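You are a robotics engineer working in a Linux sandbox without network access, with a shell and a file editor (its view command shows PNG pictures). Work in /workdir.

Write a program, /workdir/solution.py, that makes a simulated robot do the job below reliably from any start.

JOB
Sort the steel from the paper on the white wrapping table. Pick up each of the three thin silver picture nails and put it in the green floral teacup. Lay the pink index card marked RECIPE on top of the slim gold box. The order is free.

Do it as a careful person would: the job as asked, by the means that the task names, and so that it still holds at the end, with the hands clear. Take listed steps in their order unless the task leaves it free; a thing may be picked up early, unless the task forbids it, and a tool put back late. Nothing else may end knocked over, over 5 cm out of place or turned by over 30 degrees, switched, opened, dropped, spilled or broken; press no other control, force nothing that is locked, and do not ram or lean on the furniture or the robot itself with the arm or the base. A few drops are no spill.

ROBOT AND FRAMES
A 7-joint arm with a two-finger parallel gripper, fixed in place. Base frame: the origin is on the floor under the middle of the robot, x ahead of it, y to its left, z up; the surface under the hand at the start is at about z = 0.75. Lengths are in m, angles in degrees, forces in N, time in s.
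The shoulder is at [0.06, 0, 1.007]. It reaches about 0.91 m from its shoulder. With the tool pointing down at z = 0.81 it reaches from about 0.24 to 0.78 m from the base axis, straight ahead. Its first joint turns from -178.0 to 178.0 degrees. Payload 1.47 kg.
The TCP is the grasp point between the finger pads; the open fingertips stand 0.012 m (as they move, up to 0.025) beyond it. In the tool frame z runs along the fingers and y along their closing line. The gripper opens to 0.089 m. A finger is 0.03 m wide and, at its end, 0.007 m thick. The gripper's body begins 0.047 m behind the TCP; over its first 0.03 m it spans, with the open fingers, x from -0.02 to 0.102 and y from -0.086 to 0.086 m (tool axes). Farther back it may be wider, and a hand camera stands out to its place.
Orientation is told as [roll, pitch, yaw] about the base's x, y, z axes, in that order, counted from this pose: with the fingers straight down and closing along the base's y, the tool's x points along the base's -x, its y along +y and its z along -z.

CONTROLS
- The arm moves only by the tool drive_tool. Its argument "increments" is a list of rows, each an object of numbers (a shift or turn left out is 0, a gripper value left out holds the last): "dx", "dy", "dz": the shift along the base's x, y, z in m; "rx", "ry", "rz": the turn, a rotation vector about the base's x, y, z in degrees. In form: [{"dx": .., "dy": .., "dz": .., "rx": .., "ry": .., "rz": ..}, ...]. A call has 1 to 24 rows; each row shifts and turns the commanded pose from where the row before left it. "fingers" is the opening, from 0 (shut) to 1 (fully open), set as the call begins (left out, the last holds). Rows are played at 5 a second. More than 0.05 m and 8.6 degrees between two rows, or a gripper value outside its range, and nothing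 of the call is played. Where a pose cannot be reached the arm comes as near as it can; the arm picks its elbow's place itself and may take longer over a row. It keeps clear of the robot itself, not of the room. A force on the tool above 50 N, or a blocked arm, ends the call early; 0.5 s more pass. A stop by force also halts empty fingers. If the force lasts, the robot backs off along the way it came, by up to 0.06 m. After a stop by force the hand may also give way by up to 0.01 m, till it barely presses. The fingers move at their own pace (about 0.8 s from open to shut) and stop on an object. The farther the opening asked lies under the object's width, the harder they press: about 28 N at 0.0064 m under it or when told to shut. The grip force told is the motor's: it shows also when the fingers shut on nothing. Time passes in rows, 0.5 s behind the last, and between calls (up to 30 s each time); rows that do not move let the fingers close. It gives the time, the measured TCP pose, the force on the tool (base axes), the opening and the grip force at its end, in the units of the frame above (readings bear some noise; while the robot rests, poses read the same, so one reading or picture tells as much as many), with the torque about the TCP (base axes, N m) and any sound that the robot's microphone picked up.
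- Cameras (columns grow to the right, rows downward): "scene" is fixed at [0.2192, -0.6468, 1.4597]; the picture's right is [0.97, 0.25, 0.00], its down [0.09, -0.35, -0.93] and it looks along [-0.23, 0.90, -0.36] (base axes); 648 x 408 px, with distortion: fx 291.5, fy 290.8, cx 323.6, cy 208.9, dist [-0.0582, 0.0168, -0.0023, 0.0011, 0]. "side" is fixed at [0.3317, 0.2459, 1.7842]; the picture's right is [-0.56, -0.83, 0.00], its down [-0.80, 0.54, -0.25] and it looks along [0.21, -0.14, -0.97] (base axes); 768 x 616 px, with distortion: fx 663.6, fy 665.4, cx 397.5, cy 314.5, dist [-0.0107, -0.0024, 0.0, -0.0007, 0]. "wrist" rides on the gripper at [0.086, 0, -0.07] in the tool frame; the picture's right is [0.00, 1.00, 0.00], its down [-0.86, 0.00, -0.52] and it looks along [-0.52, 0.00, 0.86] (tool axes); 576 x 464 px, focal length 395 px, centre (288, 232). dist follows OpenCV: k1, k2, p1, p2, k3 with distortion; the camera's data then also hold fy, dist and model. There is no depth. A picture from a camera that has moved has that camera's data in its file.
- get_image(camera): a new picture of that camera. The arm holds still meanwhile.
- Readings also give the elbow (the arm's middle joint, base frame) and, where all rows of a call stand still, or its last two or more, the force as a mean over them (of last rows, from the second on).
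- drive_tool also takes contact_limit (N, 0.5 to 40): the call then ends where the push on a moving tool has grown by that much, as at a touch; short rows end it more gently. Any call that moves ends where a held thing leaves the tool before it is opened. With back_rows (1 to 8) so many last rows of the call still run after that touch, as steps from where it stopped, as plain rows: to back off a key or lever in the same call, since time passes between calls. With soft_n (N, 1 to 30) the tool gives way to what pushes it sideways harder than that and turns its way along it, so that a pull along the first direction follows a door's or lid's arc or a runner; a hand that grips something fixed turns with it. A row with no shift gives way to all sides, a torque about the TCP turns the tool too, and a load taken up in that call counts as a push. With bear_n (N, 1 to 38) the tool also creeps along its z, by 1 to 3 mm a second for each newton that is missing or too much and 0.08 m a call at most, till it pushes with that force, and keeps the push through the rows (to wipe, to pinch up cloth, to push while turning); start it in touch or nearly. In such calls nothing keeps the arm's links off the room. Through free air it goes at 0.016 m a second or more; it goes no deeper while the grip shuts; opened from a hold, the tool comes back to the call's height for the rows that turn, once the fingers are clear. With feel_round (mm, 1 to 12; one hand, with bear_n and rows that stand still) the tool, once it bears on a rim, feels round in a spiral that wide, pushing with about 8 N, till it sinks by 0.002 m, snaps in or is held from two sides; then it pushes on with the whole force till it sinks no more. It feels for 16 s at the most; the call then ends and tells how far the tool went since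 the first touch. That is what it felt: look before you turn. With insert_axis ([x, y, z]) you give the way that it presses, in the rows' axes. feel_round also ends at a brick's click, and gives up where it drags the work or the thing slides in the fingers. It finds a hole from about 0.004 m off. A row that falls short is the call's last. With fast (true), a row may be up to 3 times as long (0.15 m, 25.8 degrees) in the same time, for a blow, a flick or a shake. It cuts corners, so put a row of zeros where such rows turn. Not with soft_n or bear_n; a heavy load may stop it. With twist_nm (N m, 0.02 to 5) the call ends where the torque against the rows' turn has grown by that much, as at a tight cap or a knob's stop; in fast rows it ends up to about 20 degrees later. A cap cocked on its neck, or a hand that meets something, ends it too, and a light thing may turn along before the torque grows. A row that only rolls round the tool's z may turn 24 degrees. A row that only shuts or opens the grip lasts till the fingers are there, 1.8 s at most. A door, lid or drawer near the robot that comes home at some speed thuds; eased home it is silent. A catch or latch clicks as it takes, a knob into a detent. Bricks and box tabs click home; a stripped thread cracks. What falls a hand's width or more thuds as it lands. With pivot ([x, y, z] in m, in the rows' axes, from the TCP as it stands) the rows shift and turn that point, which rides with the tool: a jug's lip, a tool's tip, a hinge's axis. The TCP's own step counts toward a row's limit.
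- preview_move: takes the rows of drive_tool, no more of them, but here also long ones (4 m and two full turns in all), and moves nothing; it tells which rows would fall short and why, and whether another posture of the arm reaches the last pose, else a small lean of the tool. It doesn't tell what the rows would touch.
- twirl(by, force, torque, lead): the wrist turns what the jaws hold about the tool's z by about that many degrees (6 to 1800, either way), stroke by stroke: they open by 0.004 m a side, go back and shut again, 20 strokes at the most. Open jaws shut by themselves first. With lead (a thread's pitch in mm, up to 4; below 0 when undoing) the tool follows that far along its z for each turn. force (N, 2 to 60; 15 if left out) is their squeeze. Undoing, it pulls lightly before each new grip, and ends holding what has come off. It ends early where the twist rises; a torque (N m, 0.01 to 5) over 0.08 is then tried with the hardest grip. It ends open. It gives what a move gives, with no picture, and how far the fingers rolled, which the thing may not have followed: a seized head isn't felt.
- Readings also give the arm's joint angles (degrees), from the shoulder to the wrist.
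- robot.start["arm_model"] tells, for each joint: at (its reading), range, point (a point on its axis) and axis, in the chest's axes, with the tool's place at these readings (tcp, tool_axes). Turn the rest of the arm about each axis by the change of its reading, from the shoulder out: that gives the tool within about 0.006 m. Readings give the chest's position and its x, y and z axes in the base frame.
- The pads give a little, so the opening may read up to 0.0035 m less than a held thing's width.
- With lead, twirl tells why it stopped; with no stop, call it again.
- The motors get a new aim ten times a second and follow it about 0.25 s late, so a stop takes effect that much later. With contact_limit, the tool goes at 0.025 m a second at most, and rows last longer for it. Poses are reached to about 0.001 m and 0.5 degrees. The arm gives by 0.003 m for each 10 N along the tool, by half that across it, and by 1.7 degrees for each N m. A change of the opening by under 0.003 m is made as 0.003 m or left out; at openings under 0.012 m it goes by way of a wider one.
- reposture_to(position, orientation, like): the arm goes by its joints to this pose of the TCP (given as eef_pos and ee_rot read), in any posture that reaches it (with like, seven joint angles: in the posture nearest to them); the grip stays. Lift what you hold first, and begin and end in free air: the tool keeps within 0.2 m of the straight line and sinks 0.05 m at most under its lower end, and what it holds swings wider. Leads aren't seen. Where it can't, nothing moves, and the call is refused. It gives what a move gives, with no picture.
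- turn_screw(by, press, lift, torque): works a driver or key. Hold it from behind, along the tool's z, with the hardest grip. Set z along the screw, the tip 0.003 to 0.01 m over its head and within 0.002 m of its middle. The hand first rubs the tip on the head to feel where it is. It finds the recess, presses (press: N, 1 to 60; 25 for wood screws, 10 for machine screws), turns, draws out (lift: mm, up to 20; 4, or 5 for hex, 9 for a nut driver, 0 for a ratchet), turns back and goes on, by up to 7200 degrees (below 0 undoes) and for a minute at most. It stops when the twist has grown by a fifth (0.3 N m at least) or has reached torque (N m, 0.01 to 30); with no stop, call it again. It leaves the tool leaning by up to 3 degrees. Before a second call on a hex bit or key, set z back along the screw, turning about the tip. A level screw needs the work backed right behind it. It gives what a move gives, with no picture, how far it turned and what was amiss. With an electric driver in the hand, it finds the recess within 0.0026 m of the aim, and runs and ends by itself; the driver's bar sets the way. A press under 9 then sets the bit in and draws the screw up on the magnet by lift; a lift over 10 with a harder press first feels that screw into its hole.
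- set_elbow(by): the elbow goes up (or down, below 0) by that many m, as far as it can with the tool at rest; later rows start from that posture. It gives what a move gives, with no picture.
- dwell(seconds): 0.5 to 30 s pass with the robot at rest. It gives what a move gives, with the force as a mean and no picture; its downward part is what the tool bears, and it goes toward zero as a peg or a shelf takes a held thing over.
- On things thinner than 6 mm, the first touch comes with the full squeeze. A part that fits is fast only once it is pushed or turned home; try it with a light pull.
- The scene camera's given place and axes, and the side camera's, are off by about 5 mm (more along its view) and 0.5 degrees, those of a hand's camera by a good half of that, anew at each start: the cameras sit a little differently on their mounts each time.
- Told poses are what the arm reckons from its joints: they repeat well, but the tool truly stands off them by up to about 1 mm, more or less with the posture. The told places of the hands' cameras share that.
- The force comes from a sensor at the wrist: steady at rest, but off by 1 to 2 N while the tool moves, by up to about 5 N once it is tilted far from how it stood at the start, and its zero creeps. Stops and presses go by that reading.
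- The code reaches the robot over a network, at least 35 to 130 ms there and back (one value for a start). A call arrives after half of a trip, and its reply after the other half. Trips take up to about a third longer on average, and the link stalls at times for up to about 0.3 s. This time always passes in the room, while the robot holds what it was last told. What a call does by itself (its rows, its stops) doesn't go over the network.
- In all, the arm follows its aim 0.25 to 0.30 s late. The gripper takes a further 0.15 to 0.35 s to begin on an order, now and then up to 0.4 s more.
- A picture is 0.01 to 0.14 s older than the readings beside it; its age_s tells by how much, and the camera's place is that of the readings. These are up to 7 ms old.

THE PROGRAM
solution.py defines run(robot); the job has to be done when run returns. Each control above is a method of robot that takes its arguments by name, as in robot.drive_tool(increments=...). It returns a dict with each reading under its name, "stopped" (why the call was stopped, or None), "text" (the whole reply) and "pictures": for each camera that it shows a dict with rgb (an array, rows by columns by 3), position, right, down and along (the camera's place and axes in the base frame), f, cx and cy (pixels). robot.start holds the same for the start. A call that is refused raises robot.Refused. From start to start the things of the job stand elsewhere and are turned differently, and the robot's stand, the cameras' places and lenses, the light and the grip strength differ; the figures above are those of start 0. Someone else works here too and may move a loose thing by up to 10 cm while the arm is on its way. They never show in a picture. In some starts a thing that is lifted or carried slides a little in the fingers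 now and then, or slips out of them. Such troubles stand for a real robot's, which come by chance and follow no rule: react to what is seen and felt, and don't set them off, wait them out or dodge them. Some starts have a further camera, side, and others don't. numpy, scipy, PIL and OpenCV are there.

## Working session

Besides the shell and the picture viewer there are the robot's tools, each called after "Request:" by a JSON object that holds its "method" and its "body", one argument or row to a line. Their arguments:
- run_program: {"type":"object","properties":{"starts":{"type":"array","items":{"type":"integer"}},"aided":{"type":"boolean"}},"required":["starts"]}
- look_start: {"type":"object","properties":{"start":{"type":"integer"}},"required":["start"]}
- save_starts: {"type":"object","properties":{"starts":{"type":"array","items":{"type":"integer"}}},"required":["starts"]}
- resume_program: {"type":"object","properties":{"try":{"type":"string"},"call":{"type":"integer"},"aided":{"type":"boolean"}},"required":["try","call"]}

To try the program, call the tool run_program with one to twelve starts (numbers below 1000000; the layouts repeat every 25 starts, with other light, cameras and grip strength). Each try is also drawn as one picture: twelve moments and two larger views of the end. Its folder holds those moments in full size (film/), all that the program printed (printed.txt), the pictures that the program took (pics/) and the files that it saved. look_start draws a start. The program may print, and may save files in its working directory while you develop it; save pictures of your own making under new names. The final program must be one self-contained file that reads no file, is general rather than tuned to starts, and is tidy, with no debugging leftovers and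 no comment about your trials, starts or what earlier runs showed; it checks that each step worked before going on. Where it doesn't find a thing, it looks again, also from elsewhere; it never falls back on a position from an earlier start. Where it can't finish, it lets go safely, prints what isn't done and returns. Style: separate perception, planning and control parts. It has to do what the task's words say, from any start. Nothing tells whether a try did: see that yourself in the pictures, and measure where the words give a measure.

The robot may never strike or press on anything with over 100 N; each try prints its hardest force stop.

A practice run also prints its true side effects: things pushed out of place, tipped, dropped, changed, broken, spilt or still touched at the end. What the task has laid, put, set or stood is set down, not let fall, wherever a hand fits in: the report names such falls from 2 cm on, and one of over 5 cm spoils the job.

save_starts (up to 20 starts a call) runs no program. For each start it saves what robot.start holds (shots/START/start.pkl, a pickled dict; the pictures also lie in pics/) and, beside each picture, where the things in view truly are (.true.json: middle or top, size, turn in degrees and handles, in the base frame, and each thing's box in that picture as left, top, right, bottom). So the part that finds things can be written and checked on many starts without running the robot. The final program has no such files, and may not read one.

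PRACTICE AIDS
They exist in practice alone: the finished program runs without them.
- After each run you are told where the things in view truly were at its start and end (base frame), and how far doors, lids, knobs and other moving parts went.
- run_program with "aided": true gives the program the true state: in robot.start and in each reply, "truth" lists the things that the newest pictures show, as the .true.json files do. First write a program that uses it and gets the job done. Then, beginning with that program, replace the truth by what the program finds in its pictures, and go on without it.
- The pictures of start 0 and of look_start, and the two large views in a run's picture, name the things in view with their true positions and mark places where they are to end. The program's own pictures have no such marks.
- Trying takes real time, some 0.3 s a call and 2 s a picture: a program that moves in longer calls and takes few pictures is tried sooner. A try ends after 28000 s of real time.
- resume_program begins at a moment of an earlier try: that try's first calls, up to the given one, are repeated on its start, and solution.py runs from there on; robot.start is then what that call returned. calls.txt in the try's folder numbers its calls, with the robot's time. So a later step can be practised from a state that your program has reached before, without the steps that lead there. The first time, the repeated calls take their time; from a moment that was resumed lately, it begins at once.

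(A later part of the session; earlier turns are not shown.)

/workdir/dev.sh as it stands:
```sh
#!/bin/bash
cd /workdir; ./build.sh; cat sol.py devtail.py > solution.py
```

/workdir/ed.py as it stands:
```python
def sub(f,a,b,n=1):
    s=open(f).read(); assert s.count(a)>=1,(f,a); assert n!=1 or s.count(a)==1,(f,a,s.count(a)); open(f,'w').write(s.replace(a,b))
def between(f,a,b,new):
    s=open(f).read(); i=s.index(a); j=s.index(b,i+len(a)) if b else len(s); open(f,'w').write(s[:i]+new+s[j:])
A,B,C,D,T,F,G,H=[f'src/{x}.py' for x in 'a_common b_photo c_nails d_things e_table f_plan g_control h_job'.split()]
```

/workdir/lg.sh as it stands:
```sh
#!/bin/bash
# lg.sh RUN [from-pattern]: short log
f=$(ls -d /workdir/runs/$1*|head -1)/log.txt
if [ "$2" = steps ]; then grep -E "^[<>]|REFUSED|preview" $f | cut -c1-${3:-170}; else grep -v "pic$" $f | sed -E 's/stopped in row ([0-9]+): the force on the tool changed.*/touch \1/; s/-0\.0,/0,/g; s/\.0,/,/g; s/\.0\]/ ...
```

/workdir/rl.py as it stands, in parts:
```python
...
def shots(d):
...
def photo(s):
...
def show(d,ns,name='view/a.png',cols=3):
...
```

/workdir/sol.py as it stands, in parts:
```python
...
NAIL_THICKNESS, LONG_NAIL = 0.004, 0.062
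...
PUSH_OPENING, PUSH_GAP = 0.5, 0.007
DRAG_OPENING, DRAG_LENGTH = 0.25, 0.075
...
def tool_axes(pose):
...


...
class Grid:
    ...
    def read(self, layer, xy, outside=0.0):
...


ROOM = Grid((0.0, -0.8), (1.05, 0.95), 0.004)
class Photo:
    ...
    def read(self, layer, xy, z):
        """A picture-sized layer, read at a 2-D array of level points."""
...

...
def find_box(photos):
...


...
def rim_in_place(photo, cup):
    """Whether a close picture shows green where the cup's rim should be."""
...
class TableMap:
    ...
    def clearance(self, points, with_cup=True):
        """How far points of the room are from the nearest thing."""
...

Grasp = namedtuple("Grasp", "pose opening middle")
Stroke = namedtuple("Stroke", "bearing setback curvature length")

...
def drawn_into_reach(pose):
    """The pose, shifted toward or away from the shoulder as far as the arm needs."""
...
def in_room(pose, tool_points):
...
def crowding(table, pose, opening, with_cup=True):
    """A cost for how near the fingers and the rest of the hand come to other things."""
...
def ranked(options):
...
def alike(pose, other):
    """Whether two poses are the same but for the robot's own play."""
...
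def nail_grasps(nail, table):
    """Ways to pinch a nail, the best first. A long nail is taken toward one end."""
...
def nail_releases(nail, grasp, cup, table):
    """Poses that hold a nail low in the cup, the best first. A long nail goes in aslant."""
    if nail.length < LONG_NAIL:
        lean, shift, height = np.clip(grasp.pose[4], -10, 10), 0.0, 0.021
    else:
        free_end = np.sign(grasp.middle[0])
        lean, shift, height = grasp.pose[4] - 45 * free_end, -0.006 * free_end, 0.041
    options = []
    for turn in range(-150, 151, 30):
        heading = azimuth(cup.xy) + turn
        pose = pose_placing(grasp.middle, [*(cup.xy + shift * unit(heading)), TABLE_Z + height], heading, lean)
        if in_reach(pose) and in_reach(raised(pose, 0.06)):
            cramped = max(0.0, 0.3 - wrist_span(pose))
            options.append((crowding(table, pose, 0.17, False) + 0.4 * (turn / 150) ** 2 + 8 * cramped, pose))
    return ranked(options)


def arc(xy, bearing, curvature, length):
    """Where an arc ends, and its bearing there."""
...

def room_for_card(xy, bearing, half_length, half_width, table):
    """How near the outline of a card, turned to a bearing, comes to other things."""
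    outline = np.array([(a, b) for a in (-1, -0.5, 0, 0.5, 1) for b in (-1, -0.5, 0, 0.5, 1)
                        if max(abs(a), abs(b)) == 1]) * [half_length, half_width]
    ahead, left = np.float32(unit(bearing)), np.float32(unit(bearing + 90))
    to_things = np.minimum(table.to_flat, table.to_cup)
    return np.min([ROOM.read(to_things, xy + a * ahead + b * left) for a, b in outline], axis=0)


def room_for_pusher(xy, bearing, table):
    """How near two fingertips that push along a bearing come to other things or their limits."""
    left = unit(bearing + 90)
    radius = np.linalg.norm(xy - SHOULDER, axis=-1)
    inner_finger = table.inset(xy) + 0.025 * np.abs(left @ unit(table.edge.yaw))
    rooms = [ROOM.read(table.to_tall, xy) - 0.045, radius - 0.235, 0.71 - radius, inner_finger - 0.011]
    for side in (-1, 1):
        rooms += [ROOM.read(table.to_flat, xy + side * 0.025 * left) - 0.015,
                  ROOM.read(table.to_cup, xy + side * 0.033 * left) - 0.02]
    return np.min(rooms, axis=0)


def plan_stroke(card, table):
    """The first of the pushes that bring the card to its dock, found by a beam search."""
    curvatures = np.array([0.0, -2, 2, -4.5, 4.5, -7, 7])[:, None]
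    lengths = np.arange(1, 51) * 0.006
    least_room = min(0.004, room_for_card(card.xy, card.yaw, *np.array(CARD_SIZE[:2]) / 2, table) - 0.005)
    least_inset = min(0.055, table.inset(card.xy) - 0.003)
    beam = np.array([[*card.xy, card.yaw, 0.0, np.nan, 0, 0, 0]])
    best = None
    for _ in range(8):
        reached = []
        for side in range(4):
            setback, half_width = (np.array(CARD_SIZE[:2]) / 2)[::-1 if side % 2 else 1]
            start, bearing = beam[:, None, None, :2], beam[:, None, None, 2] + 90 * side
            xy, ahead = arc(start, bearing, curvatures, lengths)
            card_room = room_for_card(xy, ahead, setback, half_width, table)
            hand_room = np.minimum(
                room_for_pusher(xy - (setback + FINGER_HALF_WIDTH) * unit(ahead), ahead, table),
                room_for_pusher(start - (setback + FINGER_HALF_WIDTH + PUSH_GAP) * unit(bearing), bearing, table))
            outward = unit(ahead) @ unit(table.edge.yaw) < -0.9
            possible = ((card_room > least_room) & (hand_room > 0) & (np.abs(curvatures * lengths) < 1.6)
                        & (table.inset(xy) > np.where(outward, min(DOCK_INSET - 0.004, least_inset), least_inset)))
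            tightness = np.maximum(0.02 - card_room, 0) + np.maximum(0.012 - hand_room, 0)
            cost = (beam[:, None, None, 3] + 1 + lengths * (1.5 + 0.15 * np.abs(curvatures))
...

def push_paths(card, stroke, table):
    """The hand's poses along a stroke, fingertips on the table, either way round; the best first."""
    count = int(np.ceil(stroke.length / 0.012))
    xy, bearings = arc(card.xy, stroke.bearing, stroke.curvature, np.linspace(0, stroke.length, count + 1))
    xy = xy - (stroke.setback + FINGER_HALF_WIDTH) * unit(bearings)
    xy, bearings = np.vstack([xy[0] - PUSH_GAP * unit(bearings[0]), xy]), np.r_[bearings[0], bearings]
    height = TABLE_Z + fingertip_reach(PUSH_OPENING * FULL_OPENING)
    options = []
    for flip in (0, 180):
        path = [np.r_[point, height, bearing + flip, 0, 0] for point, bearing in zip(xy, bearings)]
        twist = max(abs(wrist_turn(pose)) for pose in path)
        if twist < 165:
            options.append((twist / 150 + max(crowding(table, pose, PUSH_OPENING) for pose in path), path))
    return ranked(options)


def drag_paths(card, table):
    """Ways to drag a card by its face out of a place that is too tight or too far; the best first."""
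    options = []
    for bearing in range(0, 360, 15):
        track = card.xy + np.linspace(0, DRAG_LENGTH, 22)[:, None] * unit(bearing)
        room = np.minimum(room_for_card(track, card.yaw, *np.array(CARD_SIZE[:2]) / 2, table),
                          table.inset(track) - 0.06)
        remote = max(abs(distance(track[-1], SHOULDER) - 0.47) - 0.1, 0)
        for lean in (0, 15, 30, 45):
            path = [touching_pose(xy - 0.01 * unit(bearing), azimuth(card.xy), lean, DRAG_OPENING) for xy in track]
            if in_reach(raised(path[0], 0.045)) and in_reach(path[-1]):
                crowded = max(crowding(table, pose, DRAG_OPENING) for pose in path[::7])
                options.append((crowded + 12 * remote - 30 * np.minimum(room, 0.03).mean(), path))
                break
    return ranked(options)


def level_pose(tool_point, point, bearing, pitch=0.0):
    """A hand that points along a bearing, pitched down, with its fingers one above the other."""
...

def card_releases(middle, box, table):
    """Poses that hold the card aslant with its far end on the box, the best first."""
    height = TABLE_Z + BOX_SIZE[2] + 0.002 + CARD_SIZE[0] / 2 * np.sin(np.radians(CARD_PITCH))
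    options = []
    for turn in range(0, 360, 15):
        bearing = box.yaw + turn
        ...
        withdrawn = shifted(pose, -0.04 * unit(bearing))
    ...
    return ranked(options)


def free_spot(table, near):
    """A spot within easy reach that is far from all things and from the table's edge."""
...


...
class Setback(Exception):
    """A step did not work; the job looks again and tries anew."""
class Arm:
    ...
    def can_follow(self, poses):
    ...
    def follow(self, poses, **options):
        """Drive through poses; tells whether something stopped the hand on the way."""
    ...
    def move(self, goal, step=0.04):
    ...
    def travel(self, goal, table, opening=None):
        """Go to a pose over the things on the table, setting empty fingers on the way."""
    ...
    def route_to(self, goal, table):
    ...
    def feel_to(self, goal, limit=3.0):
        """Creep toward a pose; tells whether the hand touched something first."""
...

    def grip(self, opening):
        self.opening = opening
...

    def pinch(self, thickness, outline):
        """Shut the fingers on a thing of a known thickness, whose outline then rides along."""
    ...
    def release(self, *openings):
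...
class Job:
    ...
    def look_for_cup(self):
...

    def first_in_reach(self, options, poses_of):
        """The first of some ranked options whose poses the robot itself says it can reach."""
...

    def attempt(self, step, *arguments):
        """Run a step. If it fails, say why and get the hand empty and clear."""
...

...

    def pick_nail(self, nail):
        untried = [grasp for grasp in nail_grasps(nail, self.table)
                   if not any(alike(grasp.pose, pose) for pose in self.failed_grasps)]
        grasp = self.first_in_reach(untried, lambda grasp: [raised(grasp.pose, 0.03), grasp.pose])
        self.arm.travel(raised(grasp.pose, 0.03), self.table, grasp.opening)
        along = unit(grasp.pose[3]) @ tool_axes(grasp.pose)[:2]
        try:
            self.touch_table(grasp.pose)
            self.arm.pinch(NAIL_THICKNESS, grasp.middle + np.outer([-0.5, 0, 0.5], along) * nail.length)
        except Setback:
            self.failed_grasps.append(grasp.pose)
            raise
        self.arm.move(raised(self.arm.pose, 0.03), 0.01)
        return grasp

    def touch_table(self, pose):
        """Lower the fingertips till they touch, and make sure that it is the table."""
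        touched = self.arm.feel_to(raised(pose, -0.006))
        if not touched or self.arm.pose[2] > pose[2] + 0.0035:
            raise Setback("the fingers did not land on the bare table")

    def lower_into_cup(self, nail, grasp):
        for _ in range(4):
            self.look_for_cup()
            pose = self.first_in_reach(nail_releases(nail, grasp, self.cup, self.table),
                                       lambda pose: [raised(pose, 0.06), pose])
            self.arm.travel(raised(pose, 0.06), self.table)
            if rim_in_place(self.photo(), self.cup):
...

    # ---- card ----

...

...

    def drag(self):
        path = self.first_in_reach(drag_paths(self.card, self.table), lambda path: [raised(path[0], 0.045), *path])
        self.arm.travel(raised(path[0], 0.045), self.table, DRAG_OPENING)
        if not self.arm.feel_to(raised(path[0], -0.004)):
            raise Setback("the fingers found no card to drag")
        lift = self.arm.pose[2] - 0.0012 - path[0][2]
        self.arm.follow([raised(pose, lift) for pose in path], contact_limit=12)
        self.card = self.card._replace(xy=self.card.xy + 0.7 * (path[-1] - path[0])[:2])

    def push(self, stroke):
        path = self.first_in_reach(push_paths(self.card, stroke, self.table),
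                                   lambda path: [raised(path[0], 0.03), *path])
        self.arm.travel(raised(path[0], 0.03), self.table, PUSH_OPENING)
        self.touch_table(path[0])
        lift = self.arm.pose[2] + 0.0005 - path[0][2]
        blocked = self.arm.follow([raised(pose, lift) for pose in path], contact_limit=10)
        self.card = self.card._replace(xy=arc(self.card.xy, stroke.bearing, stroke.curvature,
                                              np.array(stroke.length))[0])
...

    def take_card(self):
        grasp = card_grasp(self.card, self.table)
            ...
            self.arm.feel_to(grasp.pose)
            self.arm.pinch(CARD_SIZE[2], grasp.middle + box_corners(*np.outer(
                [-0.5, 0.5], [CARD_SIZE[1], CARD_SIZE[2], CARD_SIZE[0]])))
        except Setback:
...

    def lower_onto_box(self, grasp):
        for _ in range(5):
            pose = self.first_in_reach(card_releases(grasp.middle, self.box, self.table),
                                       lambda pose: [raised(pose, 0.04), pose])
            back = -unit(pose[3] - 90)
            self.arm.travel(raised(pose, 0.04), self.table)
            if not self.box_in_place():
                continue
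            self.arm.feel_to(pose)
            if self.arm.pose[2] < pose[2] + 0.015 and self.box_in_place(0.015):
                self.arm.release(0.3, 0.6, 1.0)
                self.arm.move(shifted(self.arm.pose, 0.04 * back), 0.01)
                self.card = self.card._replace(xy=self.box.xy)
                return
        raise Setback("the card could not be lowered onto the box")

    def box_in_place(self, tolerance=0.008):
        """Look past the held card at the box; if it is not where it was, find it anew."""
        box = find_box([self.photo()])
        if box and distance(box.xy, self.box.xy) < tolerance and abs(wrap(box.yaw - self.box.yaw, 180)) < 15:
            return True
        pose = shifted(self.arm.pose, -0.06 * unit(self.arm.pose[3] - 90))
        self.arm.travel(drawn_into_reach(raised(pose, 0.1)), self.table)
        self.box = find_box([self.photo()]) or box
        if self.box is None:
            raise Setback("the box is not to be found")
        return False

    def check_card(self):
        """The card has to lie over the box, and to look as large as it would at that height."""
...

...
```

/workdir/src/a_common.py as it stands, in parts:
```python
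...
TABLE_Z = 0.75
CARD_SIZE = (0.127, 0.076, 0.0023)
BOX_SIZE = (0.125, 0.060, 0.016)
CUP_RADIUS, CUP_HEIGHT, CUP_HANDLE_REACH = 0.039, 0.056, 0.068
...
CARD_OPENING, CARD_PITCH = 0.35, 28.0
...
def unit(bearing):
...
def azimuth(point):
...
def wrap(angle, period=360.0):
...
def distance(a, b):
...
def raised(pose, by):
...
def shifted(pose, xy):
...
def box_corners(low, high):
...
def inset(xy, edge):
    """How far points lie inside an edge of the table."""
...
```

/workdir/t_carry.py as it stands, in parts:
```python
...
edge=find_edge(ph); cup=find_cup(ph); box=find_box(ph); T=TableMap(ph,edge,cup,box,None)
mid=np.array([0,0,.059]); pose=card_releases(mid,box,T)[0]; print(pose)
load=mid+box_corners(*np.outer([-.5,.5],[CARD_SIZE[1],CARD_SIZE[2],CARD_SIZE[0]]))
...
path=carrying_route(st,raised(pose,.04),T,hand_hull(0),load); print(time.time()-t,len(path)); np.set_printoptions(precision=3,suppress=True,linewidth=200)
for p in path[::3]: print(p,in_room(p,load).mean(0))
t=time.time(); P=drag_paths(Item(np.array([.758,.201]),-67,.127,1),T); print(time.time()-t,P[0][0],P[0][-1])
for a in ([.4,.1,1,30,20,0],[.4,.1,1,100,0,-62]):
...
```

View /workdir/runs/014_start100/film.png

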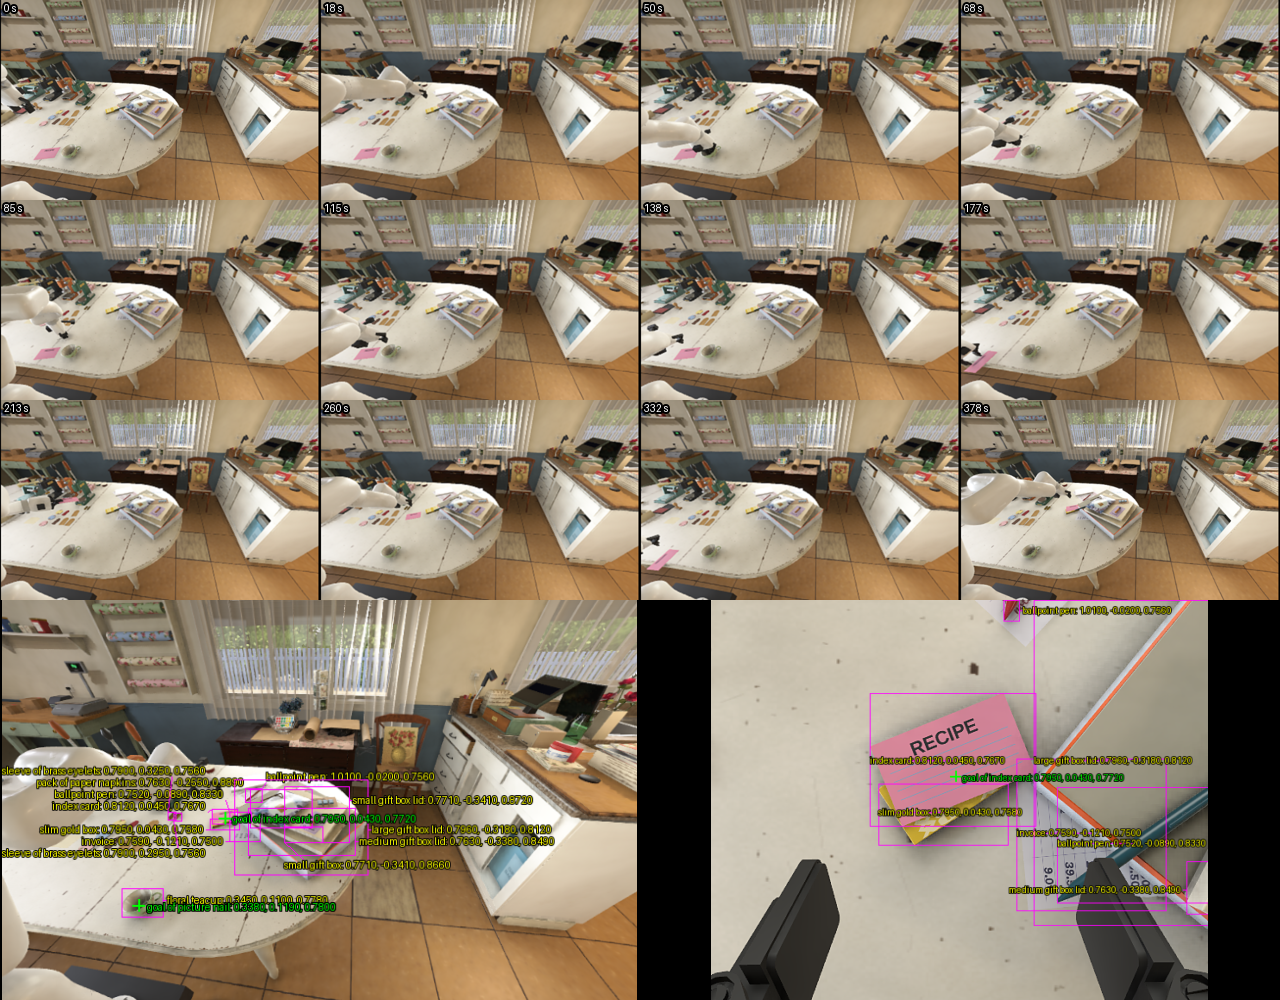

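```bash
cd /workdir && python -c "
import rl,sol
rl.show('014',[70,72,74,77,81,83])
S=rl.shots('014')
for n in [70,72,74,77,81,83]: print(n,sol.find_box([rl.photo(S[n])]))
"
```

```text
70 Item(xy=array([0.79212042, 0.04136707]), yaw=np.float64(-56.252423382233246), length=0.125, score=np.float64(0.847849189095448))
72 Item(xy=array([0.76788151, 0.08931307]), yaw=np.float64(-66.65697920367097), length=0.125, score=np.float64(0.6241466138764599))
74 Item(xy=array([0.79432003, 0.03835019]), yaw=np.float64(-56.5164307414106), length=0.125, score=np.float64(0.8413660337004152))
77 Item(xy=array([0.79246551, 0.04113699]), yaw=np.float64(-56.0296604898584), length=0.125, score=np.float64(0.8830664615334266))
81 Item(xy=array([0.79196935, 0.0412119 ]), yaw=np.float64(-56.307425188949736), length=0.125, score=np.float64(0.8519898684854923))
83 Item(xy=array([0.79391369, 0.03693554]), yaw=np.float64(-57.37155159271492), length=0.125, score=np.float64(0.8182393839946097))
```

View /workdir/view/a.png

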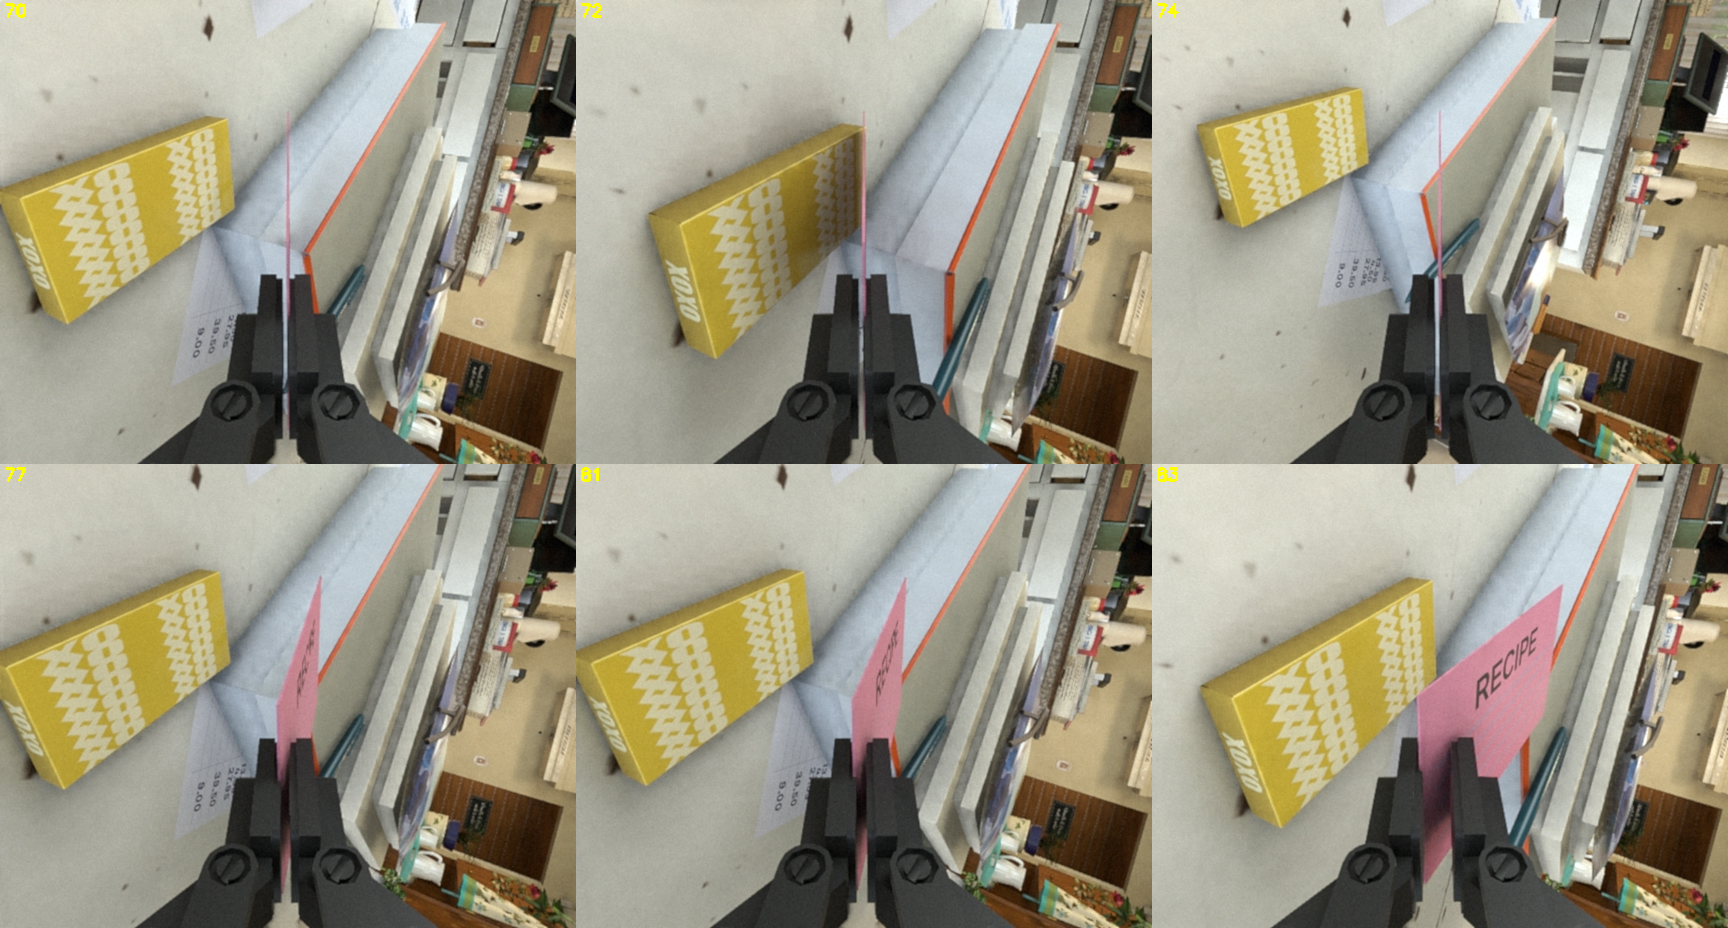

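```bash
cd /workdir
python - <<'E'
from ed import *
between(F,'def room_for_card','def room_for_pusher','''def outline(half_length, half_width):
    """Points around a rectangle, along and across it from its middle."""
    shares = np.linspace(-1, 1, 5)
    return np.array([(a, b) for a in shares for b in shares if max(abs(a), abs(b)) == 1]) * [half_length, half_width]


def room_for_card(xy, bearing, table, half_size=CARD_HALF_SIZE):
    """How near the outline of a card, turned to a bearing, comes to other things."""
    ahead, left = np.float32(unit(bearing)), np.float32(unit(bearing + 90))
    to_things = np.minimum(table.to_flat, table.to_cup)
    return np.min([ROOM.read(to_things, xy + a * ahead + b * left) for a, b in outline(*half_size)], axis=0)


''')
sub(A,'BOX_SIZE =','CARD_HALF_SIZE = np.array(CARD_SIZE[:2]) / 2\nBOX_SIZE =')
sub(F,'room_for_card(card.xy, card.yaw, *np.array(CARD_SIZE[:2]) / 2, table)','room_for_card(card.xy, card.yaw, table)')
sub(F,'(np.array(CARD_SIZE[:2]) / 2)[::-1 if side % 2 else 1]','CARD_HALF_SIZE[::-1 if side % 2 else 1]')
sub(F,'room_for_card(xy, ahead, setback, half_width, table)','room_for_card(xy, ahead, table, (setback, half_width))')
sub(F,'''np.minimum(room_for_card(track, card.yaw, *np.array(CARD_SIZE[:2]) / 2, table),
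                          table.inset(track) - 0.06)''','''np.minimum(room_for_card(track, card.yaw, table), table.inset(track) - 0.06)''')
between(F,'def card_releases','def free_spot','''def held_card(middle):
    """The outline of a held card in the tool frame."""
    along, across = outline(*CARD_HALF_SIZE).T
    return middle + np.c_[across, np.zeros_like(along), along]


def card_releases(middle, box, table):
    """Poses that hold the card aslant with its far end on the box, the best first.

    The card may lie a little off the box's middle, to keep clear of what stands beside it.
    """
    height = TABLE_Z + BOX_SIZE[2] + 0.001 + CARD_HALF_SIZE[0] * np.sin(np.radians(CARD_PITCH))
    options = []
    for turn, back, aside in itertools.product(range(0, 360, 15), (0, 0.006, 0.012), (0, -0.007, 0.007)):
        bearing = box.yaw + turn
        xy = box.xy - back * unit(bearing) + aside * unit(bearing + 90)
        pose = level_pose(middle, [*xy, height], bearing, CARD_PITCH)
        withdrawn = shifted(pose, -0.04 * unit(bearing))
        if all(map(in_reach, (pose, raised(pose, 0.04), withdrawn))):
            across = abs(wrap(turn, 180)) / 90
            inward = abs(wrap(bearing - azimuth(box.xy))) / 180
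            card_room = table.clearance(in_room(raised(pose, 0.02), held_card(middle))).min()
            crowded = (crowding(table, pose, 1.0) + crowding(table, withdrawn, 1.0)
                       + 40 * np.clip(0.016 - card_room, 0, 0.03))
            options.append((crowded + 2 * across + inward ** 2 + 10 * np.hypot(back, aside), pose))
    return ranked(options)


''')
sub(H,'''            self.arm.pinch(CARD_SIZE[2], grasp.middle + box_corners(*np.outer(
                [-0.5, 0.5], [CARD_SIZE[1], CARD_SIZE[2], CARD_SIZE[0]])))''','''            self.arm.pinch(CARD_SIZE[2], held_card(grasp.middle))''')
between(H,'    def lower_onto_box','    def check_card','''    def lower_onto_box(self, grasp):
        for _ in range(5):
            pose = self.approach(card_releases(grasp.middle, self.box, self.table), 0.04)
            if not self.box_in_place():
                continue
            self.arm.feel_to(pose, 2.0)
            if self.arm.pose[2] < pose[2] + 0.012:
                self.arm.release(0.3, 0.6, 1.0)
                self.arm.move(shifted(self.arm.pose, -0.04 * unit(pose[3] - 90)), 0.01)
                self.card = self.card._replace(xy=self.box.xy)
                return
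            self.failed_poses.append(pose)
        raise Setback("the card could not be lowered onto the box")

    def box_in_place(self):
        """Look past the held card at the box; if it is not where it was, find it anew."""
        box = find_box([self.photo()])
        if box and distance(box.xy, self.box.xy) < 0.01 and abs(wrap(box.yaw - self.box.yaw, 180)) < 12:
            return True
        pose = shifted(self.arm.pose, -0.06 * unit(self.arm.pose[3] - 90))
        self.arm.travel(drawn_into_reach(raised(pose, 0.1)), self.table)
        self.box = find_box([self.photo()]) or box
        if self.box is None:
            raise Setback("the box is not to be found")
        return False

''')
between(H,'    def first_in_reach','    def attempt','''    # ---- steps that all moves share ----

    def approach(self, options, hover, opening=None, poses_of=lambda pose: [pose]):
        """Hover over the best option that has not failed before and that the robot can reach."""
        untried = (option for option in options
                   if not any(alike(poses_of(option)[0], pose) for pose in self.failed_poses))
        for option in itertools.islice(untried, 25):
            above = raised(poses_of(option)[0], hover)
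            if self.arm.can_follow([*self.arm.route_to(above, self.table), *poses_of(option)]):
                self.arm.travel(above, self.table, option.opening if opening is None and hasattr(option, "opening") else opening)
                return option
        raise Setback("no pose for it is in reach")

''')
E
grep -n "first_in_reach\|failed_grasps" src/*.py
```

```text
src/h_job.py:14:        self.loose_nails, self.failed_grasps = [], []
src/h_job.py:167:                   if not any(alike(grasp.pose, pose) for pose in self.failed_grasps)]
src/h_job.py:168:        grasp = self.first_in_reach(untried, lambda grasp: [raised(grasp.pose, 0.03), grasp.pose])
src/h_job.py:175:            self.failed_grasps.append(grasp.pose)
src/h_job.py:189:            pose = self.first_in_reach(nail_releases(nail, grasp, self.cup, self.table),
src/h_job.py:230:        path = self.first_in_reach(drag_paths(self.card, self.table), lambda path: [raised(path[0], 0.045), *path])
src/h_job.py:239:        path = self.first_in_reach(push_paths(self.card, stroke, self.table),
```

```bash
cd /workdir && python - <<'E'
from ed import *
sub(F,'''Grasp = namedtuple("Grasp", "pose opening middle")
''','''# Where the hand comes down, its opening, the middle of what it takes (tool frame), how it goes on.
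Move = namedtuple("Move", "pose opening middle onward", defaults=(None, None, ()))
''')
sub(F,'Grasp(','Move(',0)
sub(F,'+ 8 * cramped, pose))','+ 8 * cramped, Move(pose)))')
sub(F,'+ 10 * np.hypot(back, aside), pose))','+ 10 * np.hypot(back, aside), Move(pose)))')
sub(F,'''            options.append((twist / 150 + max(crowding(table, pose, PUSH_OPENING) for pose in path), path))''','''            crowded = max(crowding(table, pose, PUSH_OPENING) for pose in path)
            options.append((twist / 150 + crowded, Move(path[0], PUSH_OPENING, onward=path[1:])))''')
sub(F,'''                options.append((crowded + 12 * remote - 30 * np.minimum(room, 0.03).mean(), path))''','''                cost = crowded + 12 * remote - 30 * np.minimum(room, 0.03).mean()
                options.append((cost, Move(path[0], DRAG_OPENING, onward=path[1:])))''')
sub(F,'def push_paths','def card_pushes'); sub(F,'def drag_paths','def card_drags')
sub(H,'self.loose_nails, self.failed_grasps = [], []','self.loose_nails, self.failed_poses = [], []')
between(H,'    def approach','    def attempt','''    def approach(self, moves, hover):
        """Hover over the best move that has not failed before and that the robot can reach."""
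        untried = (move for move in moves if not any(alike(move.pose, pose) for pose in self.failed_poses))
        for move in itertools.islice(untried, 25):
            above = raised(move.pose, hover)
            if self.arm.can_follow([*self.arm.route_to(above, self.table), move.pose, *move.onward]):
                self.arm.travel(above, self.table, move.opening)
                return move
        raise Setback("no pose for it is in reach")

    @contextlib.contextmanager
    def trying(self, move):
        """Note a move that fails, so that the next try takes another."""
        try:
            yield
        except Setback:
            self.failed_poses.append(move.pose)
            raise

''')
between(H,'    def pick_nail','    # ---- card','''    def pick_nail(self, nail):
        grasp = self.approach(nail_grasps(nail, self.table), 0.03)
        along = unit(nail.yaw) @ tool_axes(grasp.pose)[:2]
        with self.trying(grasp):
            self.arm.touch_table(grasp.pose)
            self.arm.pinch(NAIL_THICKNESS, grasp.middle + np.outer([-0.5, 0, 0.5], along) * nail.length)
        self.arm.move(raised(self.arm.pose, 0.03), 0.01)
        return grasp

    def lower_into_cup(self, nail, grasp):
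        for _ in range(5):
            self.look_for_cup()
            pose = self.approach(nail_releases(nail, grasp, self.cup, self.table), 0.06).pose
            if rim_in_place(self.photo(), self.cup):
                self.arm.feel_to(pose, 2.5)
                if self.arm.pose[2] < pose[2] + 0.012 and rim_in_place(self.photo(), self.cup):
                    return
                self.arm.move(raised(pose, 0.06), 0.015)
            self.failed_poses.append(pose)
        raise Setback("the nail could not be lowered into the cup")

''')
sub(G,'''    def grip(self''','''    def touch_table(self, pose):
        """Lower the fingertips till they touch, and make sure that it is the table."""
        touched = self.feel_to(raised(pose, -0.006))
        if not touched or self.pose[2] > pose[2] + 0.0035:
            raise Setback("the fingers did not land on the bare table")

    def slide(self, move, height, limit):
        """Go on along the table at a height over the touch; tells whether something was in the way."""
        lift = self.pose[2] + height - move.pose[2]
        return self.follow([raised(pose, lift) for pose in (move.pose, *move.onward)], contact_limit=limit)

    def grip(self''')
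between(H,'    def drag(self)','    def take_card','''    def drag(self):
        move = self.approach(card_drags(self.card, self.table), 0.045)
        if self.arm.feel_to(raised(move.pose, -0.004)):
            self.arm.slide(move, -0.0012, 12)
            self.card = self.card._replace(xy=self.card.xy + 0.7 * (self.arm.pose - move.pose)[:2])

    def push(self, stroke):
        move = self.approach(card_pushes(self.card, stroke, self.table), 0.03)
        self.arm.touch_table(move.pose)
        blocked = self.arm.slide(move, 0.0005, 10)
        xy, bearing = arc(self.card.xy, stroke.bearing, stroke.curvature, np.array(stroke.length))
        self.card = self.card._replace(xy=xy)
        self.arm.move(raised(shifted(self.arm.pose, -0.004 * unit(bearing)), 0.004))
        if blocked:
            raise Setback("the push was blocked")

''')
sub(H,'self.approach(card_releases(grasp.middle, self.box, self.table), 0.04)','self.approach(card_releases(grasp.middle, self.box, self.table), 0.04).pose')
E
./dev.sh; python -m pyflakes sol.py; sed -i 's/pose=card_releases(mid,box,T)\[0\]/pose=card_releases(mid,box,T)[0].pose/; s/P=drag_paths/P=card_drags/; s/P\[0\]\[0\],P\[0\]\[-1\]/P[0].pose/' t_carry.py; python t_carry.py | head -7
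```

```text
[  0.76077951   0.09939163   0.82451027  37.33839147   0.
 -62.        ]
0 -1.538973178770442e-05 [-0.038   -0.00115  0.1225 ] [ 0.79584149 -0.00922226  0.76598461]
0.04 0.014787600375711918 [-0.038    0.00115  0.1225 ] [ 0.79649641 -0.01008076  0.80801539]
0.08 0.014787600375711918 [-0.038    0.00115  0.1225 ] [ 0.79649641 -0.01008076  0.84801539]
0.12 0.014787600375711918 [-0.038    0.00115  0.1225 ] [ 0.79649641 -0.01008076  0.88801539]
0.08514618873596191 33
python3.13: No module named pyflakes
```

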